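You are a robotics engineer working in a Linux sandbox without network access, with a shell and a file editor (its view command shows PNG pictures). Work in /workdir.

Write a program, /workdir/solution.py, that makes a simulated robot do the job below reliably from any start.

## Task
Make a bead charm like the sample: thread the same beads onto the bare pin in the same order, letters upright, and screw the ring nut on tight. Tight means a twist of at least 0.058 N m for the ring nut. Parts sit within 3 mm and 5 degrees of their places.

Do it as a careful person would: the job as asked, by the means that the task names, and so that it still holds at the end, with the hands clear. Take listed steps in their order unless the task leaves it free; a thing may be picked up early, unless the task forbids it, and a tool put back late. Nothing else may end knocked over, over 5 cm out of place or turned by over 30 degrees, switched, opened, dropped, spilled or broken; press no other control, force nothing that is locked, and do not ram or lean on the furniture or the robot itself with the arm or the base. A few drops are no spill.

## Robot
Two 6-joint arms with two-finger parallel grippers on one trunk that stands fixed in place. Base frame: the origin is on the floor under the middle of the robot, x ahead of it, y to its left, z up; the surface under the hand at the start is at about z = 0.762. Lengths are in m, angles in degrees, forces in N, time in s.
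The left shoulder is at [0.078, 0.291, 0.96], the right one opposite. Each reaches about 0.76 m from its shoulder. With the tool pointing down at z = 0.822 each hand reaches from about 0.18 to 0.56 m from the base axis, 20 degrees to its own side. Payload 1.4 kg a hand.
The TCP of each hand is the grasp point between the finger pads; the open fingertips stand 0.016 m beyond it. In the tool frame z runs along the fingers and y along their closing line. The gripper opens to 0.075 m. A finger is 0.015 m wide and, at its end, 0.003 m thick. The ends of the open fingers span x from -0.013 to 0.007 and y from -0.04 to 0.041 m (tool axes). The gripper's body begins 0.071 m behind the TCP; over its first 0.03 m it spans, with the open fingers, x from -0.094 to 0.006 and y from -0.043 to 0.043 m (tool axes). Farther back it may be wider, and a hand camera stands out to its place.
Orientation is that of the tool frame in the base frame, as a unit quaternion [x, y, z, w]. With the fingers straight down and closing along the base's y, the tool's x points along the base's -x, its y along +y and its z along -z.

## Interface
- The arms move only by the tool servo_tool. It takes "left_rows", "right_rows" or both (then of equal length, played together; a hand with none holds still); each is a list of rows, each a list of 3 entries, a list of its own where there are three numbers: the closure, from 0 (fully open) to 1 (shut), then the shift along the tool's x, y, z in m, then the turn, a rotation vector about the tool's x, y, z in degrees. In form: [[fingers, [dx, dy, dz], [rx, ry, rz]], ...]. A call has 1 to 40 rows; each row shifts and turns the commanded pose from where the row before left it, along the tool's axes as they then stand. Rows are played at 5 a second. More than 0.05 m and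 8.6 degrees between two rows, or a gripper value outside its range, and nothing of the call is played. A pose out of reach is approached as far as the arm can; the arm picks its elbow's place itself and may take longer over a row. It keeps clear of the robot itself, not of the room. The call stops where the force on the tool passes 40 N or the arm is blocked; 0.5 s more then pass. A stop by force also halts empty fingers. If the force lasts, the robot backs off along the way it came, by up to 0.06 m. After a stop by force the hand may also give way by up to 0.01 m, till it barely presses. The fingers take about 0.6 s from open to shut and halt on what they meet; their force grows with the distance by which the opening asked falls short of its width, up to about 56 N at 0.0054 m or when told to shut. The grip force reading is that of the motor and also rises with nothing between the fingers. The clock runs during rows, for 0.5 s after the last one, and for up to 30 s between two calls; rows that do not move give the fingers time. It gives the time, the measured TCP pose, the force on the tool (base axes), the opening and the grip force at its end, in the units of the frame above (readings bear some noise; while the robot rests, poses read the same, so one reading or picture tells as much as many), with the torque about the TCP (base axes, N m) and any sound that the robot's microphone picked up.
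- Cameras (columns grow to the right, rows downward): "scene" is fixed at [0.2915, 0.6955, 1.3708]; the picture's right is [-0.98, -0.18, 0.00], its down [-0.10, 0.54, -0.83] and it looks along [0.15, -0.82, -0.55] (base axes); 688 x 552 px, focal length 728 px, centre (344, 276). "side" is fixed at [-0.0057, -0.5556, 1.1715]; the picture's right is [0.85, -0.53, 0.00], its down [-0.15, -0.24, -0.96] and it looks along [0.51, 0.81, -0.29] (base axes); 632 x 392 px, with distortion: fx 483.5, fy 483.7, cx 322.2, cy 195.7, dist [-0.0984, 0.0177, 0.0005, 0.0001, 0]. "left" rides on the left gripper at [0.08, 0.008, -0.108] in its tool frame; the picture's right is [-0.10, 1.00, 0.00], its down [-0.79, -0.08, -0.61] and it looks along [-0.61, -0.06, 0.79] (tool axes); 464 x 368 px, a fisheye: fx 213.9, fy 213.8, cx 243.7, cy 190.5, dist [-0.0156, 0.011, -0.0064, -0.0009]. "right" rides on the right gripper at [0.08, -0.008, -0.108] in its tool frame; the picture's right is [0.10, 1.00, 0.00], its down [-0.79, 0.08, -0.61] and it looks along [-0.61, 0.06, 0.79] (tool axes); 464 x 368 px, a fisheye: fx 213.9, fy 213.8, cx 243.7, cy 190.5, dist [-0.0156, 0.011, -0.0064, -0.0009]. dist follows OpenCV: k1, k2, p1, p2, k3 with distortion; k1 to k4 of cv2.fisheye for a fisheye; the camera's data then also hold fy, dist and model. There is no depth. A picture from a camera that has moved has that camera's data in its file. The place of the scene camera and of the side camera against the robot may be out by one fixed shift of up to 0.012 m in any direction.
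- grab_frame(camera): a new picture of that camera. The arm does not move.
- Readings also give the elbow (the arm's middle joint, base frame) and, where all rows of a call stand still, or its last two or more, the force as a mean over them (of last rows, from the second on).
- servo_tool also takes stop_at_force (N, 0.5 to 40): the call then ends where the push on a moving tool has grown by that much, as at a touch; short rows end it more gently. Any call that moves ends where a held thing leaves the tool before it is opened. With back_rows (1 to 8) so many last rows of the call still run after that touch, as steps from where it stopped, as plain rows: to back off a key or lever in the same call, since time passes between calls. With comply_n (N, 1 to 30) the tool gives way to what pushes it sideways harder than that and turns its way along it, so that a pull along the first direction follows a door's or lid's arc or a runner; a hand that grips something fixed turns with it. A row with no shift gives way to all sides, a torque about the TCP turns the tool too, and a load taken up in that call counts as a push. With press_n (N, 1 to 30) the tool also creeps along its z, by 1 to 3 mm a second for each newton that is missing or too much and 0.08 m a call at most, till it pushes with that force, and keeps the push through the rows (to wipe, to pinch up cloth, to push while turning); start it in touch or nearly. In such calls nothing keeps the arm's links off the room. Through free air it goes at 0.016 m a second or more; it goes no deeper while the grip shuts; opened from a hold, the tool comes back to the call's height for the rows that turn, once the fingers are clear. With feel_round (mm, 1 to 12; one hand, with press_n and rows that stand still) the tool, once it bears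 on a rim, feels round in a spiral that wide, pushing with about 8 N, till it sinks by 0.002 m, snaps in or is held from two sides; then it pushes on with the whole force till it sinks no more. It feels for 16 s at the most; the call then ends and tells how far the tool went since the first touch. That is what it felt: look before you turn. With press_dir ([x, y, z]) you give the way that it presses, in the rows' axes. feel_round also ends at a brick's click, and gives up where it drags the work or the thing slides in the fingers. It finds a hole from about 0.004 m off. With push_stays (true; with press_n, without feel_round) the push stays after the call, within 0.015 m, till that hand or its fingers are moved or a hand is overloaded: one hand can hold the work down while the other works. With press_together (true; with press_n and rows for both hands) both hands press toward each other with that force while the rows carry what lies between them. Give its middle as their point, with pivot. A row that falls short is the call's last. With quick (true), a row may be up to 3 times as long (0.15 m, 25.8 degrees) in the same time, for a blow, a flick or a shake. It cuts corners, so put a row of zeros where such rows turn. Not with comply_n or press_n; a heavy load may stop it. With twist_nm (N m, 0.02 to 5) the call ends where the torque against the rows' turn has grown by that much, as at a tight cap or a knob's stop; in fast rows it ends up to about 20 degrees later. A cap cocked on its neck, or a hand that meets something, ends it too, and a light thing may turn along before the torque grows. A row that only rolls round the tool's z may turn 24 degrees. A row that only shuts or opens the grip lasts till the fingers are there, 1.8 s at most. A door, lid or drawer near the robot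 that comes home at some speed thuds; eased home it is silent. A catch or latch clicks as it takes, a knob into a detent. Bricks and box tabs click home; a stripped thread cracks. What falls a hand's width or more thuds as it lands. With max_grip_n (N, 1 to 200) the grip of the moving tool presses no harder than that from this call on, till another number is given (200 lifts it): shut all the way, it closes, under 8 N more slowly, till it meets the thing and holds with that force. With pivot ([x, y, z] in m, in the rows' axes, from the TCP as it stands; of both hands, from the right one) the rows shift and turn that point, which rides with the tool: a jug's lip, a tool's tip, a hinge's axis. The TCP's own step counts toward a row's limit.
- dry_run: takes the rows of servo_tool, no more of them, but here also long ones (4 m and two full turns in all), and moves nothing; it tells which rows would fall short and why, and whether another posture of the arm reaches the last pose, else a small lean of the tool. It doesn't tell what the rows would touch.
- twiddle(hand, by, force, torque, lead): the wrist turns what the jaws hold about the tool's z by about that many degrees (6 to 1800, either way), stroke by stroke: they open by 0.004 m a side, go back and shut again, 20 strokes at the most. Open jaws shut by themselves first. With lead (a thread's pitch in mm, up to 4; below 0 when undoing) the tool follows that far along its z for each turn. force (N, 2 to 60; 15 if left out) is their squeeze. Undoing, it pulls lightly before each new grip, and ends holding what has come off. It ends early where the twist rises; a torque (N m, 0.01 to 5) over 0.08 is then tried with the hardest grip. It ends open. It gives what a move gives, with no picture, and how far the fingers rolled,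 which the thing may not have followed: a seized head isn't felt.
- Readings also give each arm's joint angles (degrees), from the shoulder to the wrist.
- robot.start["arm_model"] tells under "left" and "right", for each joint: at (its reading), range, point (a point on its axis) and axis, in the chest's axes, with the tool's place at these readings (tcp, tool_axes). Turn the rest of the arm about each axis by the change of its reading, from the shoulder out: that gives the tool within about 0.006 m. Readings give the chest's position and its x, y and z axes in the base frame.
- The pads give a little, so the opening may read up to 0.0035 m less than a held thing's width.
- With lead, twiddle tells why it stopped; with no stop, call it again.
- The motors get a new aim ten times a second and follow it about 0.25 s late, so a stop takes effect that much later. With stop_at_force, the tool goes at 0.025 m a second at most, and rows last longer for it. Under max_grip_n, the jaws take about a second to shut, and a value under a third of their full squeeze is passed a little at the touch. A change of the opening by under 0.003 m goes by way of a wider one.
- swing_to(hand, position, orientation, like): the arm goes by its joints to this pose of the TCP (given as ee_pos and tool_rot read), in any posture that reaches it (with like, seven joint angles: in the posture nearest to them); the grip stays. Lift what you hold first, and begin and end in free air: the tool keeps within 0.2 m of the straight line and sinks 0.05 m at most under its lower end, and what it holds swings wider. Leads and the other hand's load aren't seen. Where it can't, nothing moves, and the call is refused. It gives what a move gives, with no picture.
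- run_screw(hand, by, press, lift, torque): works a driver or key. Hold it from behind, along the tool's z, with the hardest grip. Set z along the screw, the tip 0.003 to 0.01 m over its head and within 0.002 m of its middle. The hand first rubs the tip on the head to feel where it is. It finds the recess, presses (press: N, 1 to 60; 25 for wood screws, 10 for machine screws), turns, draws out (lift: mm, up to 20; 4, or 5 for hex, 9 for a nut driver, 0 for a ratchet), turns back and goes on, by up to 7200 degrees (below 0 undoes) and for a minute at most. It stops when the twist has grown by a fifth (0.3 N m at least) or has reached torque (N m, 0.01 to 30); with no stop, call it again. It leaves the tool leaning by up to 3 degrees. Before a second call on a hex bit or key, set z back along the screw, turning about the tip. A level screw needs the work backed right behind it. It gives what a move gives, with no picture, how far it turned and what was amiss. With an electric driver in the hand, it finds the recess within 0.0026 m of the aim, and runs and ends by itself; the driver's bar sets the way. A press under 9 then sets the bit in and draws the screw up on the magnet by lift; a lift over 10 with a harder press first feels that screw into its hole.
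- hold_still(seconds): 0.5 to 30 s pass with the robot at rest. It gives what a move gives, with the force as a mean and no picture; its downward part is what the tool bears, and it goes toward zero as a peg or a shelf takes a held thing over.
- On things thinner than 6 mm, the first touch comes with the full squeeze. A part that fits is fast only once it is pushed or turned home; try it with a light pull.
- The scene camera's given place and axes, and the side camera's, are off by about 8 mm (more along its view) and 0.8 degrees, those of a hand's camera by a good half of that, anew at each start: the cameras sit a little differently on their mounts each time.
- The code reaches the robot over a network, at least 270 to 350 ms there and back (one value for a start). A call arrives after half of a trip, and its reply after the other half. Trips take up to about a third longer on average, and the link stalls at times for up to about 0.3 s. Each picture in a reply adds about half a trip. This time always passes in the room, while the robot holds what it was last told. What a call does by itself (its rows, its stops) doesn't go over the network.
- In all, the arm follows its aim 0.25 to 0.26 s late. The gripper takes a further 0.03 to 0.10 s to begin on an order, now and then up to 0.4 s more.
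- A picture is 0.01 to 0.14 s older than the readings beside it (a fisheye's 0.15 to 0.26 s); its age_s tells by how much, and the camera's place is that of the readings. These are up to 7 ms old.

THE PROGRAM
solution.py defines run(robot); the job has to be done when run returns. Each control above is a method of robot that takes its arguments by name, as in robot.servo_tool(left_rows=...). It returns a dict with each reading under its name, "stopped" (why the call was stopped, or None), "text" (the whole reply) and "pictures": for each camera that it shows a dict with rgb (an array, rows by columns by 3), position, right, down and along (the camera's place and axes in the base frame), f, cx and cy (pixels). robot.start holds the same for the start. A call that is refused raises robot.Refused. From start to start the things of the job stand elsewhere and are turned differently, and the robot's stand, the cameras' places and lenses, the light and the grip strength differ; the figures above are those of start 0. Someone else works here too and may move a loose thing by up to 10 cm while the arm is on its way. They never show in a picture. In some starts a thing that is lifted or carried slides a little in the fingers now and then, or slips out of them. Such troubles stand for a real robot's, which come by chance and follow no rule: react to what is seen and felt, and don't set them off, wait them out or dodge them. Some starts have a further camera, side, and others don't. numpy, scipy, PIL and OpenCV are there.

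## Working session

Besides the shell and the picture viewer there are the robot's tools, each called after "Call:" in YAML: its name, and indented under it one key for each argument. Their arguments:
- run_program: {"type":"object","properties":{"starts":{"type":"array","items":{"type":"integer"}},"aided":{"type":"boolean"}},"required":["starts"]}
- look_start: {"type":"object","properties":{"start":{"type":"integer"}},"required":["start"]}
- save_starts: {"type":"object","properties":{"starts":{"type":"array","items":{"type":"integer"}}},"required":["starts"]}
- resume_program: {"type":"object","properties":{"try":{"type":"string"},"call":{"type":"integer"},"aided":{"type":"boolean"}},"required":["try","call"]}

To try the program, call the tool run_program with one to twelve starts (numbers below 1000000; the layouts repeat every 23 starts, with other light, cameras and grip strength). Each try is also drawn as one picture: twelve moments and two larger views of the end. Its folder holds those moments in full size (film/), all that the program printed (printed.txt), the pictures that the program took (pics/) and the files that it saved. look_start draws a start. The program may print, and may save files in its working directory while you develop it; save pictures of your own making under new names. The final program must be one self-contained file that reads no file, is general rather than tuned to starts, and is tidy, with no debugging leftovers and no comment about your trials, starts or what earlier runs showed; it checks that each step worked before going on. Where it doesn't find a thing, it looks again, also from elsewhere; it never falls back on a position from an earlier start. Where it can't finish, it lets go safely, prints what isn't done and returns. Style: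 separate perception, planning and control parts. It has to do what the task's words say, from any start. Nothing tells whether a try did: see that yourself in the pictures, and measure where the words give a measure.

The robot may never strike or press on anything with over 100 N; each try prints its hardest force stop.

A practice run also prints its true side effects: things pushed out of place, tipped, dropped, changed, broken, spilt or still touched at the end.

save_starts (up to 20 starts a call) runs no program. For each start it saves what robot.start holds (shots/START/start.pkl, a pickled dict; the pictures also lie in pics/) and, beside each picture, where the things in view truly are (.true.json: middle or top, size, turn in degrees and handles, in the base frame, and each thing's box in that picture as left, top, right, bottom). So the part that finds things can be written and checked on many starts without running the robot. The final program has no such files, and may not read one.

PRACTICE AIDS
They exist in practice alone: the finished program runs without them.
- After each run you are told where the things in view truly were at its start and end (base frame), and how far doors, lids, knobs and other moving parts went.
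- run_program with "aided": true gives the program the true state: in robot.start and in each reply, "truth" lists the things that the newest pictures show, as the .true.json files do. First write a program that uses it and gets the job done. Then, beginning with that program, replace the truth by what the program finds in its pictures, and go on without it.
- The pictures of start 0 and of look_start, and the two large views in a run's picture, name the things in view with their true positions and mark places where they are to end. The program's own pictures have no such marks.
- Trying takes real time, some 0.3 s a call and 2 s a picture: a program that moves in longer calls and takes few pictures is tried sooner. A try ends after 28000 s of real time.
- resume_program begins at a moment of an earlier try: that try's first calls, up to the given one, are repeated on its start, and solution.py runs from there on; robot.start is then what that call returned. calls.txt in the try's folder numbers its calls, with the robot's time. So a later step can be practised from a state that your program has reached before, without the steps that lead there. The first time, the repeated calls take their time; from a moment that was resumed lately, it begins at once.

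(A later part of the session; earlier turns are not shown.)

Call:
run_program:
  starts: [2027,2036,2037,2038,2039,2040,2041,2042,2043,2044,2045,2046]

```text
start 2027: the program ran to its end; ended at 1247 s after 771 calls; force stops 0; side effects: none; picture: runs/039_start2027/film.png
truly, at the start (base frame, m): black disc bead middle [0.327, 0.079, 0.774], turned -55.0 degrees; teal barrel bead middle [0.38, -0.108, 0.773], turned 91.0 degrees; green letter bead middle [0.604, -0.001, 0.771], turned -140.0 degrees; yellow letter bead middle [0.302, 0.011, 0.771], turned 67.0 degrees; orange letter bead middle [0.509, -0.06, 0.771], turned -158.0 degrees; pink letter bead middle [0.558, -0.079, 0.771], turned -24.0 degrees; white disc bead middle [0.473, -0.193, 0.768], turned -59.0 degrees; purple round bead middle [0.3, 0.177, 0.771], turned -9.0 degrees; ring nut middle [0.37, -0.19, 0.779], turned -27.0 degrees; folder middle [0.395, 0.379, 0.81], turned -88.0 degrees; folder middle [0.395, 0.383, 0.8], turned -93.0 degrees; folder middle [0.395, 0.401, 0.79], turned -85.0 degrees; folder middle [0.395, 0.391, 0.778], turned -92.0 degrees; folder middle [0.395, 0.395, 0.766], turned -87.0 degrees; charm pin middle [0.46, -0.095, 0.855], turned -90.0 degrees; sample charm middle [0.541, -0.3, 0.866], turned -60.0 degrees
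truly, at the end (base frame, m): black disc bead middle [0.459, -0.095, 0.796], turned -54.0 degrees; teal barrel bead middle [0.46, -0.095, 0.813], turned 51.0 degrees; green letter bead middle [0.46, -0.095, 0.833], turned -153.0 degrees; yellow letter bead middle [0.46, -0.095, 0.851], turned -77.0 degrees; orange letter bead middle [0.46, -0.094, 0.869], turned -152.0 degrees; pink letter bead middle [0.46, -0.094, 0.887], turned -81.0 degrees; white disc bead middle [0.46, -0.095, 0.902], turned -54.0 degrees; purple round bead middle [0.46, -0.095, 0.917], turned -85.0 degrees; ring nut middle [0.46, -0.095, 0.944], turned -33.0 degrees; folder middle [0.395, 0.379, 0.81], turned -88.0 degrees; folder middle [0.395, 0.383, 0.8], turned -93.0 degrees; folder middle [0.395, 0.401, 0.79], turned -85.0 degrees; folder middle [0.395, 0.391, 0.778], turned -92.0 degrees; folder middle [0.395, 0.395, 0.766], turned -87.0 degrees; sample charm middle [0.541, -0.3, 0.866], turned -60.0 degrees; charm pin middle [0.46, -0.095, 0.855], turned -90.0 degrees
The charm is made and its nut is tight.

start 2036: the program ran to its end; ended at 1078 s after 549 calls; force stops 0; side effects: none; picture: runs/039_start2036/film.png
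truly, at the start (base frame, m): black disc bead middle [0.482, -0.05, 0.768], turned -66.0 degrees; teal barrel bead middle [0.403, 0.111, 0.773], turned -177.0 degrees; green letter bead middle [0.376, 0.267, 0.777], turned 84.0 degrees; yellow letter bead middle [0.346, 0.1, 0.771], turned -115.0 degrees; orange letter bead middle [0.52, 0.364, 0.775], turned 38.0 degrees; pink letter bead middle [0.505, 0.026, 0.771], turned 67.0 degrees; white disc bead middle [0.313, 0.192, 0.768], turned 153.0 degrees; purple round bead middle [0.517, 0.11, 0.771], turned 56.0 degrees; ring nut middle [0.682, 0.142, 0.779], turned 64.0 degrees; yellow disc bead middle [0.385, 0.207, 0.774], turned -86.0 degrees; red round bead middle [0.436, 0.266, 0.777], turned -87.0 degrees; bead board middle [0.463, 0.267, 0.765], turned -86.0 degrees; white letter bead middle [0.487, 0.324, 0.777], turned -78.0 degrees; charm pin middle [0.46, 0.105, 0.855], turned -90.0 degrees; blue barrel bead middle [0.546, 0.273, 0.779], turned -95.0 degrees; folder middle [0.395, 0.579, 0.81], turned -88.0 degrees
truly, at the end (base frame, m): black disc bead middle [0.46, 0.105, 0.796], turned -77.0 degrees; teal barrel bead middle [0.46, 0.105, 0.813], turned 143.0 degrees; green letter bead middle [0.46, 0.105, 0.833], turned 44.0 degrees; yellow letter bead middle [0.46, 0.105, 0.851], turned -136.0 degrees; orange letter bead middle [0.46, 0.104, 0.869], turned -88.0 degrees; pink letter bead middle [0.46, 0.104, 0.887], turned 27.0 degrees; white disc bead middle [0.46, 0.104, 0.902], turned 153.0 degrees; purple round bead middle [0.46, 0.104, 0.917], turned 81.0 degrees; ring nut middle [0.46, 0.105, 0.944], turned -136.0 degrees; folder middle [0.395, 0.579, 0.81], turned -88.0 degrees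; folder middle [0.395, 0.583, 0.8], turned -93.0 degrees; folder middle [0.395, 0.601, 0.79], turned -85.0 degrees; folder middle [0.395, 0.591, 0.778], turned -92.0 degrees; folder middle [0.395, 0.595, 0.766], turned -87.0 degrees; red round bead middle [0.436, 0.266, 0.777], turned -87.0 degrees; white letter bead middle [0.488, 0.324, 0.777], turned -78.0 degrees
The charm is made and its nut is tight.

start 2037: the program ran to its end; ended at 1147 s after 659 calls; force stops 0; side effects: none; picture: runs/039_start2037/film.png
truly, at the start (base frame, m): black disc bead middle [0.47, -0.152, 0.768], turned 2.0 degrees; teal barrel bead middle [0.311, 0.251, 0.773], turned 19.0 degrees; green letter bead middle [0.386, -0.094, 0.771], turned 139.0 degrees; yellow letter bead middle [0.532, 0.177, 0.777], turned -2.0 degrees; orange letter bead middle [0.542, 0.044, 0.774], turned 72.0 degrees; pink letter bead middle [0.546, -0.197, 0.771], turned 163.0 degrees; white disc bead middle [0.571, 0.134, 0.768], turned -77.0 degrees; purple round bead middle [0.526, -0.015, 0.771], turned 98.0 degrees; ring nut middle [0.39, -0.026, 0.779], turned 147.0 degrees; yellow disc bead middle [0.34, 0.074, 0.774], turned -94.0 degrees; red round bead middle [0.399, 0.125, 0.777], turned -95.0 degrees; charm pin middle [0.46, -0.045, 0.855], turned -90.0 degrees; bead board middle [0.426, 0.123, 0.765], turned -94.0 degrees; white letter bead middle [0.458, 0.176, 0.777], turned -86.0 degrees; blue barrel bead middle [0.509, 0.117, 0.779], turned -103.0 degrees; folder middle [0.395, 0.429, 0.81], turned -88.0 degrees
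truly, at the end (base frame, m): black disc bead middle [0.46, -0.046, 0.796], turned 0.0 degrees; teal barrel bead middle [0.46, -0.046, 0.813], turned -36.0 degrees; green letter bead middle [0.46, -0.045, 0.833], turned 115.0 degrees; yellow letter bead middle [0.46, -0.045, 0.851], turned -49.0 degrees; orange letter bead middle [0.46, -0.045, 0.869], turned 41.0 degrees; pink letter bead middle [0.46, -0.045, 0.887], turned -160.0 degrees; white disc bead middle [0.46, -0.045, 0.902], turned -117.0 degrees; purple round bead middle [0.46, -0.045, 0.917], turned 104.0 degrees; ring nut middle [0.46, -0.045, 0.944], turned 84.0 degrees; folder middle [0.395, 0.429, 0.81], turned -88.0 degrees; folder middle [0.395, 0.433, 0.8], turned -93.0 degrees; folder middle [0.395, 0.451, 0.79], turned -85.0 degrees; folder middle [0.395, 0.441, 0.778], turned -92.0 degrees; folder middle [0.395, 0.445, 0.766], turned -87.0 degrees; paste tub lid middle [0.41, 0.702, 0.908], turned -90.0 degrees; charm pin middle [0.46, -0.045, 0.855], turned -92.0 degrees
The charm is made and its nut is tight.

start 2038: the program ran to its end; ended at 1204 s after 703 calls; force stops 0; side effects: none; picture: runs/039_start2038/film.png
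truly, at the start (base frame, m): black disc bead middle [0.49, -0.149, 0.768], turned -110.0 degrees; teal barrel bead middle [0.36, -0.1, 0.773], turned -94.0 degrees; green letter bead middle [0.342, 0.156, 0.771], turned 92.0 degrees; yellow letter bead middle [0.349, 0.233, 0.771], turned -156.0 degrees; orange letter bead middle [0.562, -0.021, 0.771], turned -144.0 degrees; pink letter bead middle [0.347, -0.042, 0.771], turned -168.0 degrees; white disc bead middle [0.643, 0.169, 0.768], turned -37.0 degrees; purple round bead middle [0.453, 0.002, 0.771], turned 55.0 degrees; ring nut middle [0.344, 0.011, 0.779], turned -48.0 degrees; yellow disc bead middle [0.403, 0.075, 0.774], turned -90.0 degrees; red round bead middle [0.458, 0.13, 0.777], turned -91.0 degrees; bead board middle [0.485, 0.13, 0.765], turned -90.0 degrees; charm pin middle [0.51, -0.045, 0.855], turned -90.0 degrees; white letter bead middle [0.513, 0.185, 0.777], turned -82.0 degrees; folder middle [0.445, 0.429, 0.81], turned -88.0 degrees; folder middle [0.445, 0.433, 0.8], turned -93.0 degrees
truly, at the end (base frame, m): black disc bead middle [0.51, -0.046, 0.796], turned -113.0 degrees; teal barrel bead middle [0.51, -0.046, 0.813], turned -113.0 degrees; green letter bead middle [0.51, -0.045, 0.833], turned 5.0 degrees; yellow letter bead middle [0.509, -0.045, 0.851], turned 119.0 degrees; orange letter bead middle [0.51, -0.045, 0.869], turned -155.0 degrees; pink letter bead middle [0.51, -0.045, 0.887], turned -172.0 degrees; white disc bead middle [0.51, -0.045, 0.902], turned -105.0 degrees; purple round bead middle [0.51, -0.045, 0.917], turned 34.0 degrees; ring nut middle [0.51, -0.045, 0.944], turned -32.0 degrees; folder middle [0.445, 0.429, 0.81], turned -88.0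 degrees; folder middle [0.445, 0.433, 0.8], turned -93.0 degrees; folder middle [0.445, 0.451, 0.79], turned -85.0 degrees; folder middle [0.445, 0.441, 0.778], turned -92.0 degrees; folder middle [0.445, 0.445, 0.766], turned -87.0 degrees; paste tub lid middle [0.46, 0.702, 0.908], turned -90.0 degrees; paste tub middle [0.46, 0.702, 0.836], turned -90.0 degrees
The charm is made and its nut is tight.

start 2039: the program ran to its end; ended at 1925 s after 1200 calls; force stops 0; side effects: none; picture: runs/039_start2039/film.png
truly, at the start (base frame, m): black disc bead middle [0.293, 0.292, 0.768], turned -87.0 degrees; teal barrel bead middle [0.509, 0.2, 0.779], turned -26.0 degrees; green letter bead middle [0.446, 0.064, 0.774], turned -160.0 degrees; yellow letter bead middle [0.645, 0.358, 0.771], turned 115.0 degrees; orange letter bead middle [0.29, 0.377, 0.771], turned -115.0 degrees; pink letter bead middle [0.508, 0.124, 0.771], turned -16.0 degrees; white disc bead middle [0.52, 0.37, 0.772], turned -113.0 degrees; purple round bead middle [0.512, 0.018, 0.771], turned 97.0 degrees; ring nut middle [0.371, 0.094, 0.779], turned 141.0 degrees; sample charm middle [0.452, -0.111, 0.866], turned -122.0 degrees; yellow disc bead middle [0.353, 0.225, 0.774], turned -90.0 degrees; red round bead middle [0.408, 0.28, 0.777], turned -91.0 degrees; bead board middle [0.435, 0.28, 0.765], turned -90.0 degrees; white letter bead middle [0.463, 0.335, 0.777], turned -82.0 degrees; charm pin middle [0.46, 0.105, 0.855], turned -90.0 degrees; blue barrel bead middle [0.518, 0.28, 0.779], turned -99.0 degrees
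truly, at the end (base frame, m): black disc bead middle [0.46, 0.105, 0.796], turned 131.0 degrees; teal barrel bead middle [0.46, 0.105, 0.813], turned -49.0 degrees; green letter bead middle [0.459, 0.105, 0.833], turned 37.0 degrees; yellow letter bead middle [0.459, 0.105, 0.851], turned 57.0 degrees; orange letter bead middle [0.459, 0.105, 0.869], turned 144.0 degrees; pink letter bead middle [0.459, 0.105, 0.887], turned -38.0 degrees; white disc bead middle [0.46, 0.105, 0.902], turned -128.0 degrees; purple round bead middle [0.46, 0.105, 0.917], turned 59.0 degrees; ring nut middle [0.46, 0.105, 0.944], turned 42.0 degrees; folder middle [0.395, 0.579, 0.81], turned -88.0 degrees; folder middle [0.395, 0.583, 0.8], turned -93.0 degrees; sample charm middle [0.452, -0.111, 0.866], turned -122.0 degrees; folder middle [0.395, 0.601, 0.79], turned -85.0 degrees; folder middle [0.395, 0.591, 0.778], turned -92.0 degrees; folder middle [0.395, 0.595, 0.766], turned -87.0 degrees; red round bead middle [0.408, 0.28, 0.777], turned -91.0 degrees
The charm is made and its nut is tight.

start 2040: the program ran to its end; ended at 808 s after 502 calls; force stops 0; side effects: none; picture: runs/039_start2040/film.png
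truly, at the start (base frame, m): black disc bead middle [0.453, 0.01, 0.768], turned -24.0 degrees; teal barrel bead middle [0.584, 0.087, 0.773], turned 18.0 degrees; green letter bead middle [0.25, 0.26, 0.771], turned -34.0 degrees; yellow letter bead middle [0.288, 0.083, 0.771], turned 92.0 degrees; orange letter bead middle [0.508, 0.017, 0.771], turned -89.0 degrees; pink letter bead middle [0.388, -0.065, 0.771], turned -131.0 degrees; white disc bead middle [0.247, 0.065, 0.768], turned 13.0 degrees; purple round bead middle [0.242, 0.314, 0.771], turned -93.0 degrees; ring nut middle [0.256, 0.01, 0.779], turned 177.0 degrees; yellow disc bead middle [0.303, 0.175, 0.774], turned -90.0 degrees; red round bead middle [0.358, 0.23, 0.777], turned -91.0 degrees; charm pin middle [0.41, 0.055, 0.855], turned -90.0 degrees; bead board middle [0.385, 0.23, 0.765], turned -90.0 degrees; white letter bead middle [0.413, 0.285, 0.777], turned -82.0 degrees; blue barrel bead middle [0.468, 0.23, 0.779], turned -99.0 degrees; sample charm middle [0.634, -0.024, 0.866], turned -96.0 degrees
truly, at the end (base frame, m): black disc bead middle [0.41, 0.055, 0.796], turned -99.0 degrees; teal barrel bead middle [0.41, 0.055, 0.813], turned -3.0 degrees; green letter bead middle [0.41, 0.054, 0.833], turned -136.0 degrees; yellow letter bead middle [0.41, 0.054, 0.851], turned 46.0 degrees; orange letter bead middle [0.411, 0.055, 0.869], turned -132.0 degrees; pink letter bead middle [0.41, 0.055, 0.887], turned -133.0 degrees; white disc bead middle [0.41, 0.055, 0.902], turned 71.0 degrees; purple round bead middle [0.41, 0.055, 0.917], turned 137.0 degrees; ring nut middle [0.358, 0.03, 0.768], turned 33.0 degrees; folder middle [0.345, 0.529, 0.81], turned -88.0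 degrees; folder middle [0.345, 0.533, 0.8], turned -93.0 degrees; folder middle [0.345, 0.551, 0.79], turned -85.0 degrees; folder middle [0.345, 0.541, 0.778], turned -92.0 degrees; folder middle [0.345, 0.545, 0.766], turned -87.0 degrees; white letter bead middle [0.413, 0.285, 0.777], turned -82.0 degrees; red round bead middle [0.358, 0.23, 0.777], turned -91.0 degrees
Stopped: the nut didn't come tight. Not done: tighten the nut.

start 2041: the program ran to its end; ended at 1253 s after 708 calls; force stops 0; side effects: none; picture: runs/039_start2041/film.png
truly, at the start (base frame, m): black disc bead middle [0.384, -0.028, 0.768], turned -117.0 degrees; teal barrel bead middle [0.52, -0.085, 0.773], turned 14.0 degrees; green letter bead middle [0.364, -0.166, 0.771], turned -142.0 degrees; yellow letter bead middle [0.366, -0.078, 0.771], turned -82.0 degrees; orange letter bead middle [0.697, -0.034, 0.771], turned -156.0 degrees; pink letter bead middle [0.332, -0.064, 0.771], turned 87.0 degrees; white disc bead middle [0.514, 0.079, 0.774], turned -127.0 degrees; purple round bead middle [0.413, -0.11, 0.771], turned 140.0 degrees; ring nut middle [0.516, -0.133, 0.779], turned 172.0 degrees; yellow disc bead middle [0.353, 0.075, 0.774], turned -90.0 degrees; red round bead middle [0.408, 0.13, 0.777], turned -91.0 degrees; charm pin middle [0.46, -0.045, 0.855], turned -90.0 degrees; bead board middle [0.435, 0.13, 0.765], turned -90.0 degrees; white letter bead middle [0.463, 0.185, 0.777], turned -82.0 degrees; blue barrel bead middle [0.518, 0.13, 0.779], turned -99.0 degrees; folder middle [0.395, 0.429, 0.81], turned -88.0 degrees
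truly, at the end (base frame, m): black disc bead middle [0.46, -0.046, 0.796], turned -163.0 degrees; teal barrel bead middle [0.46, -0.045, 0.813], turned -20.0 degrees; green letter bead middle [0.46, -0.045, 0.833], turned -141.0 degrees; yellow letter bead middle [0.46, -0.045, 0.851], turned -169.0 degrees; orange letter bead middle [0.46, -0.045, 0.869], turned -159.0 degrees; pink letter bead middle [0.46, -0.045, 0.887], turned 131.0 degrees; white disc bead middle [0.46, -0.046, 0.902], turned -138.0 degrees; purple round bead middle [0.46, -0.045, 0.917], turned 113.0 degrees; ring nut middle [0.46, -0.045, 0.944], turned 141.0 degrees; folder middle [0.395, 0.429, 0.81], turned -88.0 degrees; folder middle [0.395, 0.433, 0.8], turned -93.0 degrees; folder middle [0.395, 0.451, 0.79], turned -85.0 degrees; folder middle [0.395, 0.441, 0.778], turned -92.0 degrees; folder middle [0.395, 0.445, 0.766], turned -87.0 degrees; paste tub lid middle [0.41, 0.702, 0.908], turned -90.0 degrees; paste tub middle [0.41, 0.702, 0.836], turned -90.0 degrees
The charm is made and its nut is tight.

start 2042: the program ran to its end; ended at 1220 s after 760 calls; force stops 0; side effects: none; picture: runs/039_start2042/film.png
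truly, at the start (base frame, m): black disc bead middle [0.626, 0.021, 0.768], turned -112.0 degrees; teal barrel bead middle [0.588, -0.077, 0.773], turned -37.0 degrees; green letter bead middle [0.43, 0.188, 0.771], turned 133.0 degrees; yellow letter bead middle [0.312, -0.05, 0.771], turned -30.0 degrees; orange letter bead middle [0.597, 0.117, 0.771], turned 26.0 degrees; pink letter bead middle [0.41, -0.052, 0.771], turned -142.0 degrees; white disc bead middle [0.302, 0.174, 0.768], turned -46.0 degrees; purple round bead middle [0.408, 0.126, 0.777], turned 159.0 degrees; ring nut middle [0.371, -0.108, 0.779], turned -84.0 degrees; red round bead middle [0.408, 0.08, 0.777], turned -91.0 degrees; yellow disc bead middle [0.353, 0.025, 0.774], turned -90.0 degrees; charm pin middle [0.46, -0.095, 0.855], turned -90.0 degrees; white letter bead middle [0.463, 0.135, 0.777], turned -82.0 degrees; bead board middle [0.435, 0.08, 0.765], turned -90.0 degrees; sample charm middle [0.448, -0.24, 0.866], turned -85.0 degrees; folder middle [0.395, 0.379, 0.81], turned -88.0 degrees
truly, at the end (base frame, m): black disc bead middle [0.46, -0.095, 0.796], turned -104.0 degrees; teal barrel bead middle [0.46, -0.096, 0.813], turned -47.0 degrees; green letter bead middle [0.46, -0.095, 0.833], turned 37.0 degrees; yellow letter bead middle [0.46, -0.095, 0.851], turned -67.0 degrees; orange letter bead middle [0.46, -0.095, 0.869], turned -43.0 degrees; pink letter bead middle [0.46, -0.095, 0.887], turned -142.0 degrees; white disc bead middle [0.46, -0.095, 0.902], turned -122.0 degrees; purple round bead middle [0.46, -0.095, 0.917], turned 129.0 degrees; ring nut middle [0.46, -0.095, 0.944], turned 157.0 degrees; sample charm middle [0.448, -0.24, 0.866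], turned -85.0 degrees; folder middle [0.395, 0.379, 0.81], turned -88.0 degrees; paste tub lid middle [0.41, 0.652, 0.908], turned -90.0 degrees; folder middle [0.395, 0.383, 0.8], turned -93.0 degrees; folder middle [0.395, 0.401, 0.79], turned -85.0 degrees; folder middle [0.395, 0.391, 0.778], turned -92.0 degrees; folder middle [0.395, 0.395, 0.766], turned -87.0 degrees
The charm is made and its nut is tight.

start 2043: the program ran to its end; ended at 1474 s after 820 calls; force stops 0; side effects: none; picture: runs/039_start2043/film.png
truly, at the start (base frame, m): black disc bead middle [0.458, -0.2, 0.768], turned 86.0 degrees; teal barrel bead middle [0.413, -0.12, 0.773], turned 61.0 degrees; green letter bead middle [0.371, -0.251, 0.771], turned -1.0 degrees; yellow letter bead middle [0.322, 0.186, 0.771], turned -78.0 degrees; orange letter bead middle [0.387, 0.127, 0.777], turned 172.0 degrees; pink letter bead middle [0.476, -0.058, 0.773], turned 85.0 degrees; white disc bead middle [0.66, 0.159, 0.768], turned 108.0 degrees; purple round bead middle [0.392, 0.012, 0.777], turned 162.0 degrees; ring nut middle [0.533, -0.151, 0.779], turned 160.0 degrees; yellow disc bead middle [0.332, 0.014, 0.774], turned -91.0 degrees; red round bead middle [0.388, 0.069, 0.777], turned -92.0 degrees; charm pin middle [0.46, -0.095, 0.855], turned -90.0 degrees; bead board middle [0.415, 0.068, 0.765], turned -91.0 degrees; white letter bead middle [0.444, 0.123, 0.777], turned -83.0 degrees; blue barrel bead middle [0.498, 0.067, 0.779], turned -100.0 degrees; sample charm middle [0.629, -0.176, 0.866], turned -115.0 degrees
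truly, at the end (base frame, m): black disc bead middle [0.46, -0.095, 0.796], turned 51.0 degrees; teal barrel bead middle [0.46, -0.095, 0.813], turned 30.0 degrees; green letter bead middle [0.461, -0.095, 0.833], turned 1.0 degrees; yellow letter bead middle [0.46, -0.095, 0.851], turned -162.0 degrees; orange letter bead middle [0.46, -0.095, 0.869], turned 119.0 degrees; pink letter bead middle [0.46, -0.095, 0.887], turned 103.0 degrees; white disc bead middle [0.46, -0.095, 0.902], turned 58.0 degrees; purple round bead middle [0.46, -0.095, 0.917], turned 129.0 degrees; ring nut middle [0.46, -0.095, 0.944], turned 145.0 degrees; paste tub lid middle [0.41, 0.652, 0.908], turned -90.0 degrees; folder middle [0.395, 0.379, 0.81], turned -88.0 degrees; folder middle [0.395, 0.383, 0.8], turned -93.0 degrees; folder middle [0.395, 0.401, 0.79], turned -85.0 degrees; folder middle [0.395, 0.391, 0.778], turned -92.0 degrees; folder middle [0.395, 0.395, 0.766], turned -87.0 degrees; paste tub middle [0.41, 0.652, 0.836], turned -90.0 degrees
The charm is made and its nut is tight.

start 2044: the program ran to its end; ended at 1134 s after 627 calls; force stops 0; side effects: none; picture: runs/039_start2044/film.png
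truly, at the start (base frame, m): black disc bead middle [0.614, 0.235, 0.768], turned -59.0 degrees; teal barrel bead middle [0.45, 0.115, 0.779], turned 140.0 degrees; green letter bead middle [0.369, -0.05, 0.771], turned -180.0 degrees; yellow letter bead middle [0.421, 0.245, 0.771], turned -82.0 degrees; orange letter bead middle [0.41, -0.258, 0.771], turned 63.0 degrees; pink letter bead middle [0.382, 0.015, 0.771], turned -171.0 degrees; white disc bead middle [0.58, -0.078, 0.768], turned -87.0 degrees; purple round bead middle [0.429, -0.119, 0.771], turned 172.0 degrees; ring nut middle [0.44, -0.169, 0.779], turned 117.0 degrees; folder middle [0.395, 0.429, 0.81], turned -88.0 degrees; folder middle [0.395, 0.433, 0.8], turned -93.0 degrees; folder middle [0.395, 0.451, 0.79], turned -85.0 degrees; folder middle [0.395, 0.441, 0.778], turned -92.0 degrees; folder middle [0.395, 0.445, 0.766], turned -87.0 degrees; charm pin middle [0.46, -0.045, 0.855], turned -90.0 degrees; paste tub lid middle [0.41, 0.702, 0.908], turned -90.0 degrees
truly, at the end (base frame, m): black disc bead middle [0.46, -0.045, 0.796], turned -111.0 degrees; teal barrel bead middle [0.46, -0.045, 0.813], turned 141.0 degrees; green letter bead middle [0.461, -0.045, 0.833], turned -134.0 degrees; yellow letter bead middle [0.46, -0.045, 0.851], turned 122.0 degrees; orange letter bead middle [0.46, -0.044, 0.869], turned 125.0 degrees; pink letter bead middle [0.46, -0.044, 0.887], turned -137.0 degrees; white disc bead middle [0.46, -0.045, 0.902], turned -75.0 degrees; purple round bead middle [0.46, -0.045, 0.917], turned 159.0 degrees; ring nut middle [0.46, -0.045, 0.944], turned 93.0 degrees; folder middle [0.395, 0.429, 0.81], turned -88.0 degrees; folder middle [0.395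, 0.433, 0.8], turned -93.0 degrees; folder middle [0.395, 0.451, 0.79], turned -85.0 degrees; folder middle [0.395, 0.441, 0.778], turned -92.0 degrees; folder middle [0.395, 0.445, 0.766], turned -87.0 degrees; paste tub lid middle [0.41, 0.702, 0.908], turned -90.0 degrees; charm pin middle [0.46, -0.045, 0.855], turned -91.0 degrees
The charm is made and its nut is tight.

start 2045: the program ran to its end; ended at 1211 s after 748 calls; force stops 0; side effects: none; picture: runs/039_start2045/film.png
truly, at the start (base frame, m): black disc bead middle [0.35, -0.11, 0.768], turned -25.0 degrees; teal barrel bead middle [0.42, 0.006, 0.773], turned 10.0 degrees; green letter bead middle [0.683, 0.28, 0.771], turned -109.0 degrees; yellow letter bead middle [0.351, 0.18, 0.771], turned -44.0 degrees; orange letter bead middle [0.498, -0.131, 0.771], turned -37.0 degrees; pink letter bead middle [0.404, -0.061, 0.771], turned -104.0 degrees; white disc bead middle [0.43, -0.151, 0.768], turned 43.0 degrees; purple round bead middle [0.415, 0.179, 0.777], turned -105.0 degrees; ring nut middle [0.667, 0.176, 0.779], turned -25.0 degrees; folder middle [0.445, 0.479, 0.81], turned -88.0 degrees; folder middle [0.445, 0.483, 0.8], turned -93.0 degrees; folder middle [0.445, 0.501, 0.79], turned -85.0 degrees; folder middle [0.445, 0.491, 0.778], turned -92.0 degrees; folder middle [0.445, 0.495, 0.766], turned -87.0 degrees; paste tub lid middle [0.46, 0.752, 0.908], turned -90.0 degrees; paste tub middle [0.46, 0.752, 0.836], turned -90.0 degrees
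truly, at the end (base frame, m): black disc bead middle [0.51, 0.004, 0.796], turned -50.0 degrees; teal barrel bead middle [0.509, 0.005, 0.813], turned -40.0 degrees; green letter bead middle [0.51, 0.005, 0.833], turned -146.0 degrees; yellow letter bead middle [0.51, 0.005, 0.851], turned -167.0 degrees; orange letter bead middle [0.509, 0.005, 0.869], turned -89.0 degrees; pink letter bead middle [0.509, 0.005, 0.887], turned 179.0 degrees; white disc bead middle [0.509, 0.005, 0.902], turned 22.0 degrees; purple round bead middle [0.509, 0.005, 0.917], turned -159.0 degrees; ring nut middle [0.51, 0.005, 0.944], turned -92.0 degrees; folder middle [0.445, 0.479, 0.81], turned -88.0 degrees; folder middle [0.445, 0.483, 0.8], turned -93.0 degrees; folder middle [0.445, 0.501, 0.79], turned -85.0 degrees; folder middle [0.445, 0.491, 0.778], turned -92.0 degrees; folder middle [0.445, 0.495, 0.766], turned -87.0 degrees; paste tub lid middle [0.46, 0.752, 0.908], turned -90.0 degrees; sample charm middle [0.592, -0.11, 0.866], turned -81.0 degrees
The charm is made and its nut is tight.

start 2046: the program ran to its end; ended at 1178 s after 629 calls; force stops 0; side effects: none; picture: runs/039_start2046/film.png
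truly, at the start (base frame, m): black disc bead middle [0.298, 0.126, 0.768], turned -56.0 degrees; teal barrel bead middle [0.505, 0.171, 0.779], turned 59.0 degrees; green letter bead middle [0.474, 0.077, 0.771], turned 92.0 degrees; yellow letter bead middle [0.59, 0.289, 0.777], turned 130.0 degrees; orange letter bead middle [0.366, -0.017, 0.771], turned -178.0 degrees; pink letter bead middle [0.363, 0.333, 0.771], turned 79.0 degrees; white disc bead middle [0.254, -0.014, 0.768], turned -54.0 degrees; purple round bead middle [0.368, 0.111, 0.771], turned 58.0 degrees; ring nut middle [0.524, -0.135, 0.779], turned 16.0 degrees; folder middle [0.345, 0.529, 0.81], turned -88.0 degrees; folder middle [0.345, 0.533, 0.8], turned -93.0 degrees; folder middle [0.345, 0.551, 0.79], turned -85.0 degrees; folder middle [0.345, 0.541, 0.778], turned -92.0 degrees; folder middle [0.345, 0.545, 0.766], turned -87.0 degrees; charm pin middle [0.41, 0.055, 0.855], turned -90.0 degrees; paste tub lid middle [0.36, 0.802, 0.908], turned -90.0 degrees
truly, at the end (base frame, m): black disc bead middle [0.41, 0.055, 0.796], turned -79.0 degrees; teal barrel bead middle [0.41, 0.055, 0.813], turned 23.0 degrees; green letter bead middle [0.41, 0.055, 0.833], turned 120.0 degrees; yellow letter bead middle [0.41, 0.055, 0.851], turned 30.0 degrees; orange letter bead middle [0.41, 0.055, 0.869], turned 99.0 degrees; pink letter bead middle [0.41, 0.055, 0.887], turned -63.0 degrees; white disc bead middle [0.41, 0.055, 0.902], turned -50.0 degrees; purple round bead middle [0.409, 0.055, 0.917], turned 42.0 degrees; ring nut middle [0.41, 0.055, 0.944], turned -26.0 degrees; folder middle [0.345, 0.529, 0.81], turned -88.0 degrees; folder middle [0.345, 0.533, 0.8],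 turned -93.0 degrees; folder middle [0.345, 0.551, 0.79], turned -85.0 degrees; folder middle [0.345, 0.541, 0.778], turned -92.0 degrees; folder middle [0.345, 0.545, 0.766], turned -87.0 degrees; paste tub lid middle [0.36, 0.802, 0.908], turned -90.0 degrees; yellow disc bead middle [0.381, 0.216, 0.774], turned -103.0 degrees
The charm is made and its nut is tight.
```

```bash
cd /workdir; cmp lib.py solution.py && echo same; cp solution.py sol_v7.py; rm -rf src_v7; cp -r src src_v7; awk '$2>600' runs/039_start2040/calls.txt | awk '{printf "%s:%.0f%s ", $1,$2-t,($4=="grab_frame"?"G":($4=="servo_tool"?"":$4)); t=$2} /grab/{printf "| "}' | cut -c1-1800; echo; python3 - <<'EOF'
import glob,cv2,numpy as np,json,os
fs=sorted(glob.glob('runs/039_start2040/pics/*.png'),key=lambda f:int(f.split('/')[-1].split('_')[0]))[-30:]
T=[]
for f in fs:
    im=cv2.imread(f)[70:250,164:324][::-1,::-1]; im=cv2.resize(im,None,fx=1.6,fy=1.6,interpolation=cv2.INTER_CUBIC)
    T.append(cv2.putText(im,f.split('/')[-1][:-4],(3,14),0,.5,(0,0,255),1))
cv2.imwrite('n2.png',np.vstack([np.hstack(T[i:i+6]) for i in range(0,30,6)]))
EOF
```

```text
same
401:602 402:0G | 403:4 404:0G | 405:2 406:0G | 407:1G | 408:2 409:0G | 410:1G | 411:2 412:0G | 413:1G | 414:2 415:0G | 416:1G | 417:2 418:0G | 419:2 420:1 421:4 422:5 423:0G | 424:5 425:1 426:0G | 427:2 428:1 429:0G | 430:2 431:1 432:1 433:1 434:3 435:0G | 436:2 437:0G | 438:6 439:0G | 440:5 441:0G | 442:2 443:0G | 444:1G | 445:2 446:1 447:1 448:1 449:1 450:1 451:1 452:0G | 453:1G | 454:2 455:1 456:1 457:1 458:1 459:1 460:1 461:0G | 462:1G | 463:2 464:1 465:1 466:1 467:1 468:1 469:1 470:0G | 471:1G | 472:2 473:0G | 474:1G | 475:6 476:4 477:2 478:2 479:0G | 480:5 481:0G | 482:3 483:1 484:4 485:11 486:2 487:5 488:0G | 489:3 490:4 491:12 492:2 493:5 494:0G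 | 495:3 496:4 497:10 498:2 499:5 500:0G | 501:3 502:5 
```

View /workdir/n2.png

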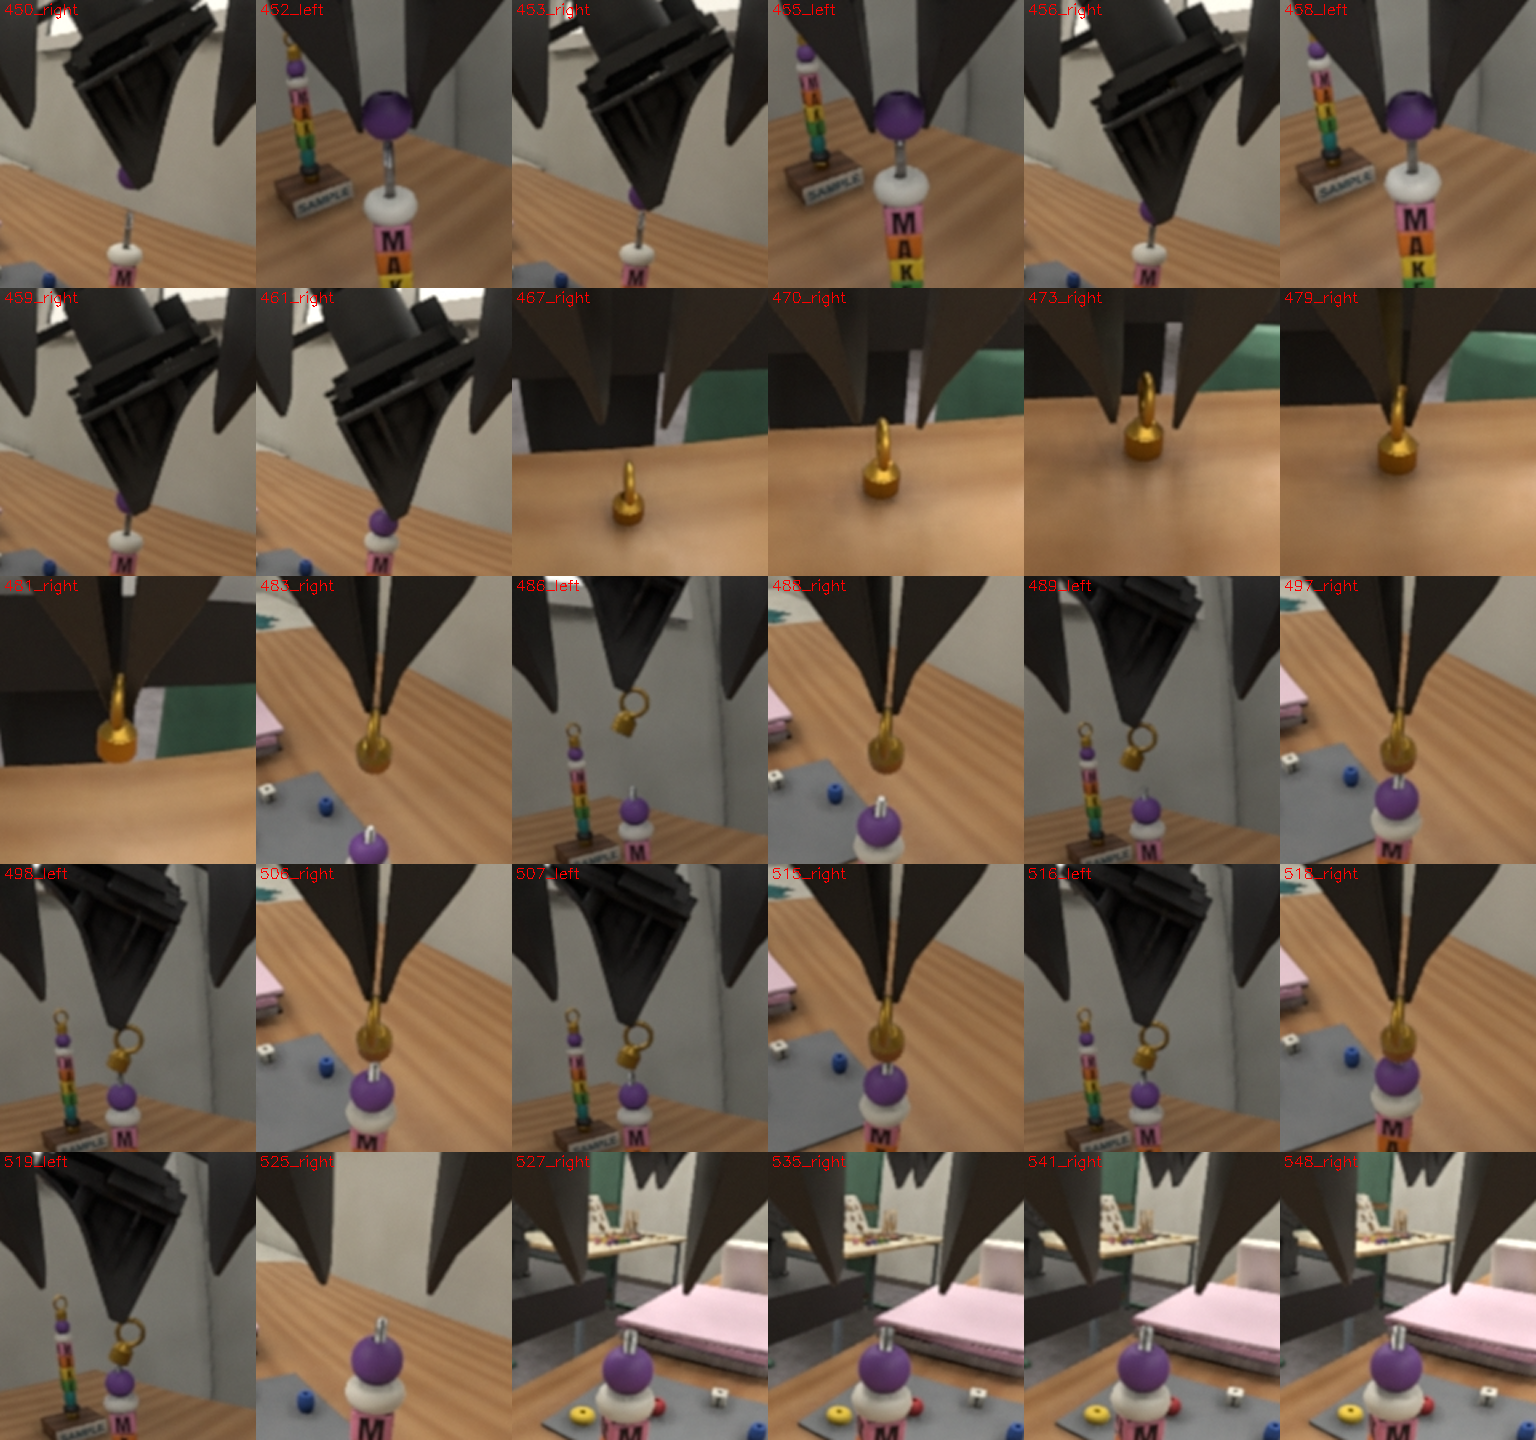

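```bash
cd /workdir; ls dev; for f in runs/0[123]*/notes.txt; do awk -v f=$f '/^== /{p=($2=="ring")} p&&/^ plan/{for(i=1;i<=NF;i++) if($i=="/"&&substr($(i+2),2)+0>50){c++}} END{if(c)print f,c}' $f; done; sed -n '/^def see_held/,/^@dataclass/p' solution.py; sed -n '/^def lean_against/,/^def free_spots/p' solution.py;  sed -n '/^def gripped/,/^def plan_grasp/p' solution.py; sed -n '/^def resting_turns/,/^def centred_on_hue/p' solution.py
```

```text
aid.py
aid2.py
e10.py
e11.py
e3.py
e4.py
e5.py
e6.py
e7.py
e8.py
e9.py
log.py
m13.py
trace.py
runs/022_start19/notes.txt 38
runs/022_start21/notes.txt 36
runs/022_start22/notes.txt 42
runs/022_start9/notes.txt 65
runs/026_start15/notes.txt 13
runs/026_start7/notes.txt 9
runs/027_start14/notes.txt 34
def see_held(shot, kind, inside, doubt_turn=False):
    """The pose in the tool's axes of a held part that was last at `inside` and may have slid along the pads."""
    shape, view, reach, closing = kind.shape, shot.view, 8 * MM, shot.hand.R[:, 1]
    last = shot.hand @ inside.shifted(-inside.apply(shape.handle)[1] * EY)
    patch = Patch(view, last.p, shape.radius + reach, HUES[kind.colour], 17 * MM, view.clear)

    def fit(pose):
        centred = pose.shifted(closing * (closing @ (last.p - pose.p)))
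        return patch.refine(kind, centred, np.where(np.abs(closing @ pose.R) > 0.7, 0.4, 2) * MM, 0, pose)

    draft = fit(patch.scan(kind, last, (MM, reach)))
    patch.tighten(draft)
    match = fit(draft.pose)
    if doubt_turn and kind.letter:
        other = min((fit(Pose(match.pose.p, match.pose.R @ R)) for R in lookalike_turns(shape)), key=by_cost)
        match = other if other.cost < 0.8 * match.cost - 3 else match
    if match.gain < 0.45:
        return inside
    handle = on_sight_line(shot.view, match.pose.apply(shape.handle), last.apply(shape.handle), np.array([1, 1, 2.5]))
    return shot.hand.inverse() @ Pose(handle - match.pose.R @ shape.handle, match.pose.R)


@dataclass(eq=False)
def lean_against(hole):
    """How far the fingers lean from a part's own downward direction, given its hole's direction in the tool's axes."""
    return np.degrees(np.arctan2(-hole[..., 0], -hole[..., 2]))


def right_way_up(shape, inside):
    """A held part's pose, taken the other way up where that makes no difference and suits threading."""
    flip = shape.is_round and not -35 < lean_against(inside.axis) <= 145
    return Pose(inside.p, inside.R @ turn(EX, 180 * flip))


def plan_threading(arm, obstacles, tip, shape, inside):
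    """The best pose of a hand that holds a part upright with its foot on the pin's tip, and its cost."""
    lean = lean_against(inside.axis)
    parts = Pose(np.tile(tip - shape.foot, (36, 1)), turn(UP, np.arange(0, 360, 10)))
    poses = parts @ inside.inverse()
    costs = posture_costs(arm, obstacles, poses, shape.width + 20 * MM, 25 * MM, 12, 1)
    costs += (wrap(azimuth_of(poses) - heading(tip - arm.linkage.base)) / 40) ** 2
    costs += ((lean - 36) / 22) ** 2 + (max(29 - lean, lean - 80, 0) / 2) ** 2
    return poses[np.argmin(costs)], costs.min()


def hover_pose(load, point, azimuth):
    """The pose of a hand at some azimuth that holds its load upright with its foot on a point."""
    R = tool_frame(azimuth, lean_against(load.inside.axis))
    R = shortest_turn(R @ load.inside.axis, UP) @ R
    return Pose(point - R @ load.foot, R)


HEADINGS = np.arange(-180, 181, 15)


def regrasp_costs(shape, holes, reach_costs=(HEADINGS / 80) ** 4):
    """For a part about to be let go with its hole in these directions: the risk of that, and the work then left.

    A part that is left lying has to be taken again from behind, which costs so much for each heading of its hole.
    """
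    tilts = np.degrees(np.arccos(np.clip(np.abs(holes[..., 2]) if shape.is_round else holes[..., 2], -1, 1)))
    headings = np.degrees(np.arctan2(holes[..., 1], holes[..., 0]))
    reach = np.min([np.interp(headings + flip, HEADINGS, reach_costs, period=360) for flip in (0, 180 * shape.is_round)], axis=0)
    lying = 6 + reach + (np.abs(tilts - 90) / 18) ** 4
    return np.minimum((tilts / 18) ** 4, lying if shape is not DISC else np.inf)


LEANS, ROLLS = np.arange(-25, 51, 5), (-20, -10, 0, 10, 20)
SQUARE, REGRASP_COST = 12, 14


def free_spots(arm, scene, obstacles, near, used):
def gripped(shape, inside):
    """How a part lies in the tool's axes once the pads have centred and squared it."""
    if shape.is_round:
        R = tool_frame(0, lean_against(inside.axis)).T
    else:
        R = shortest_turn(max(np.r_[inside.R.T, -inside.R.T], key=itemgetter(1)), EY) @ inside.R
    handle = inside.apply(shape.handle) * (1, 0, 1)
    return right_way_up(shape, Pose(handle - R @ shape.handle, R))


def closing_lines(shape, R, room):
    """The ways to close the fingers on a part whose handle has so much room under it, cheapest first.

    Each is a cost, an azimuth, a roll, how far the pads reach below the handle, the part's width, and whether the grip is square.
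    """
    ways, gripped_points = [], shape.points if shape.wire is None else shape.points[shape.points[:, 2] > -1.5 * MM]
    for azimuth, roll in product(heading(stood_up(R)[:, 0]) + np.arange(0, 360, 10), ROLLS):
        line = tool_frame(azimuth, 0, roll)[:, 1] @ R
        askew = np.degrees(np.arccos(min(norm(line[:2]) if shape.is_round else np.abs(line[:2]).max(), 1)))
        width = np.ptp(gripped_points @ line)
        depth = min(room - 1.7 * MM - opening_for(width) / 2 * np.sin(np.radians(abs(roll))), 0.72 * room, 8.2 * MM)
        cost = (askew / 8) ** 2 if askew < SQUARE else 2 + (min(askew, 30) / 20) ** 2
        cost += (roll / 12) ** 2 + 20 * shortfall(depth, 4.3 * MM)
        is_edge_on = shape is NUT and width > 10 * MM
        ways.append((cost + 3 * is_edge_on, azimuth, roll, depth, width, askew < SQUARE and not is_edge_on))
    return sorted(ways, key=lambda way: way[0] + REGRASP_COST * (not way[-1]))


LOOK_HEIGHT, NEAR_HEIGHT = 45 * MM, 20 * MM


def plan_grasp(arms, scene, thing, like=None, unlike=()):
def resting_turns(shape):
    """The ways in which a shape may lie, from pairs of a tilt and the period of its heading."""
    ways = {CUBE: ((0, 90), (20, 360), (180, 90), (90, 360)), NUT: ((0, 180), (90, 360)), BARREL: ((0, 1), (90, 180)),
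            DISC: ((0, 1), (25, 360), (90, 180)), ROUND: ((0, 1), (45, 360), (90, 180))}[shape]
    stride = 30 if shape in (DISC, ROUND) else 15
    return [turn(UP, azimuth) @ turn(EX, tilt) for tilt, period in ways for azimuth in range(0, period, stride)]


def lookalike_turns(shape):
    """Turns in a shape's own axes that leave its outline much the same."""
    if shape is NUT:
        return list(turn(UP, np.arange(0, 180, 30)))
    return [*turn(EX, (0, 90, 180, 270)), *turn(EY, (90, 270))] if shape in (CUBE, ROUND) else [np.eye(3)]


def stood_up(R):
    """The upright turn that keeps the heading of the most level of a part's axes."""
    return turn(UP, heading(R[:, 0] if abs(R[2, 0]) < 0.7 else R[:, 1]))


def come_to_rest(shape, R):
    """The nearest turn in which a shape rests on level ground."""
    up = R[2]
    if shape is CUBE:
        resting = np.sign(up) * (np.abs(up) == np.abs(up).max())
    elif abs(up[2]) > (0.85 if shape is ROUND else 0.6):
        resting = np.sign(up[2]) * UP
    else:
        resting = up if shape in (ROUND, DISC) else unit(up * (1, 1, 0))
    return shortest_turn(R @ resting, UP) @ R


def centred_on_hue(view, hue, point):
```

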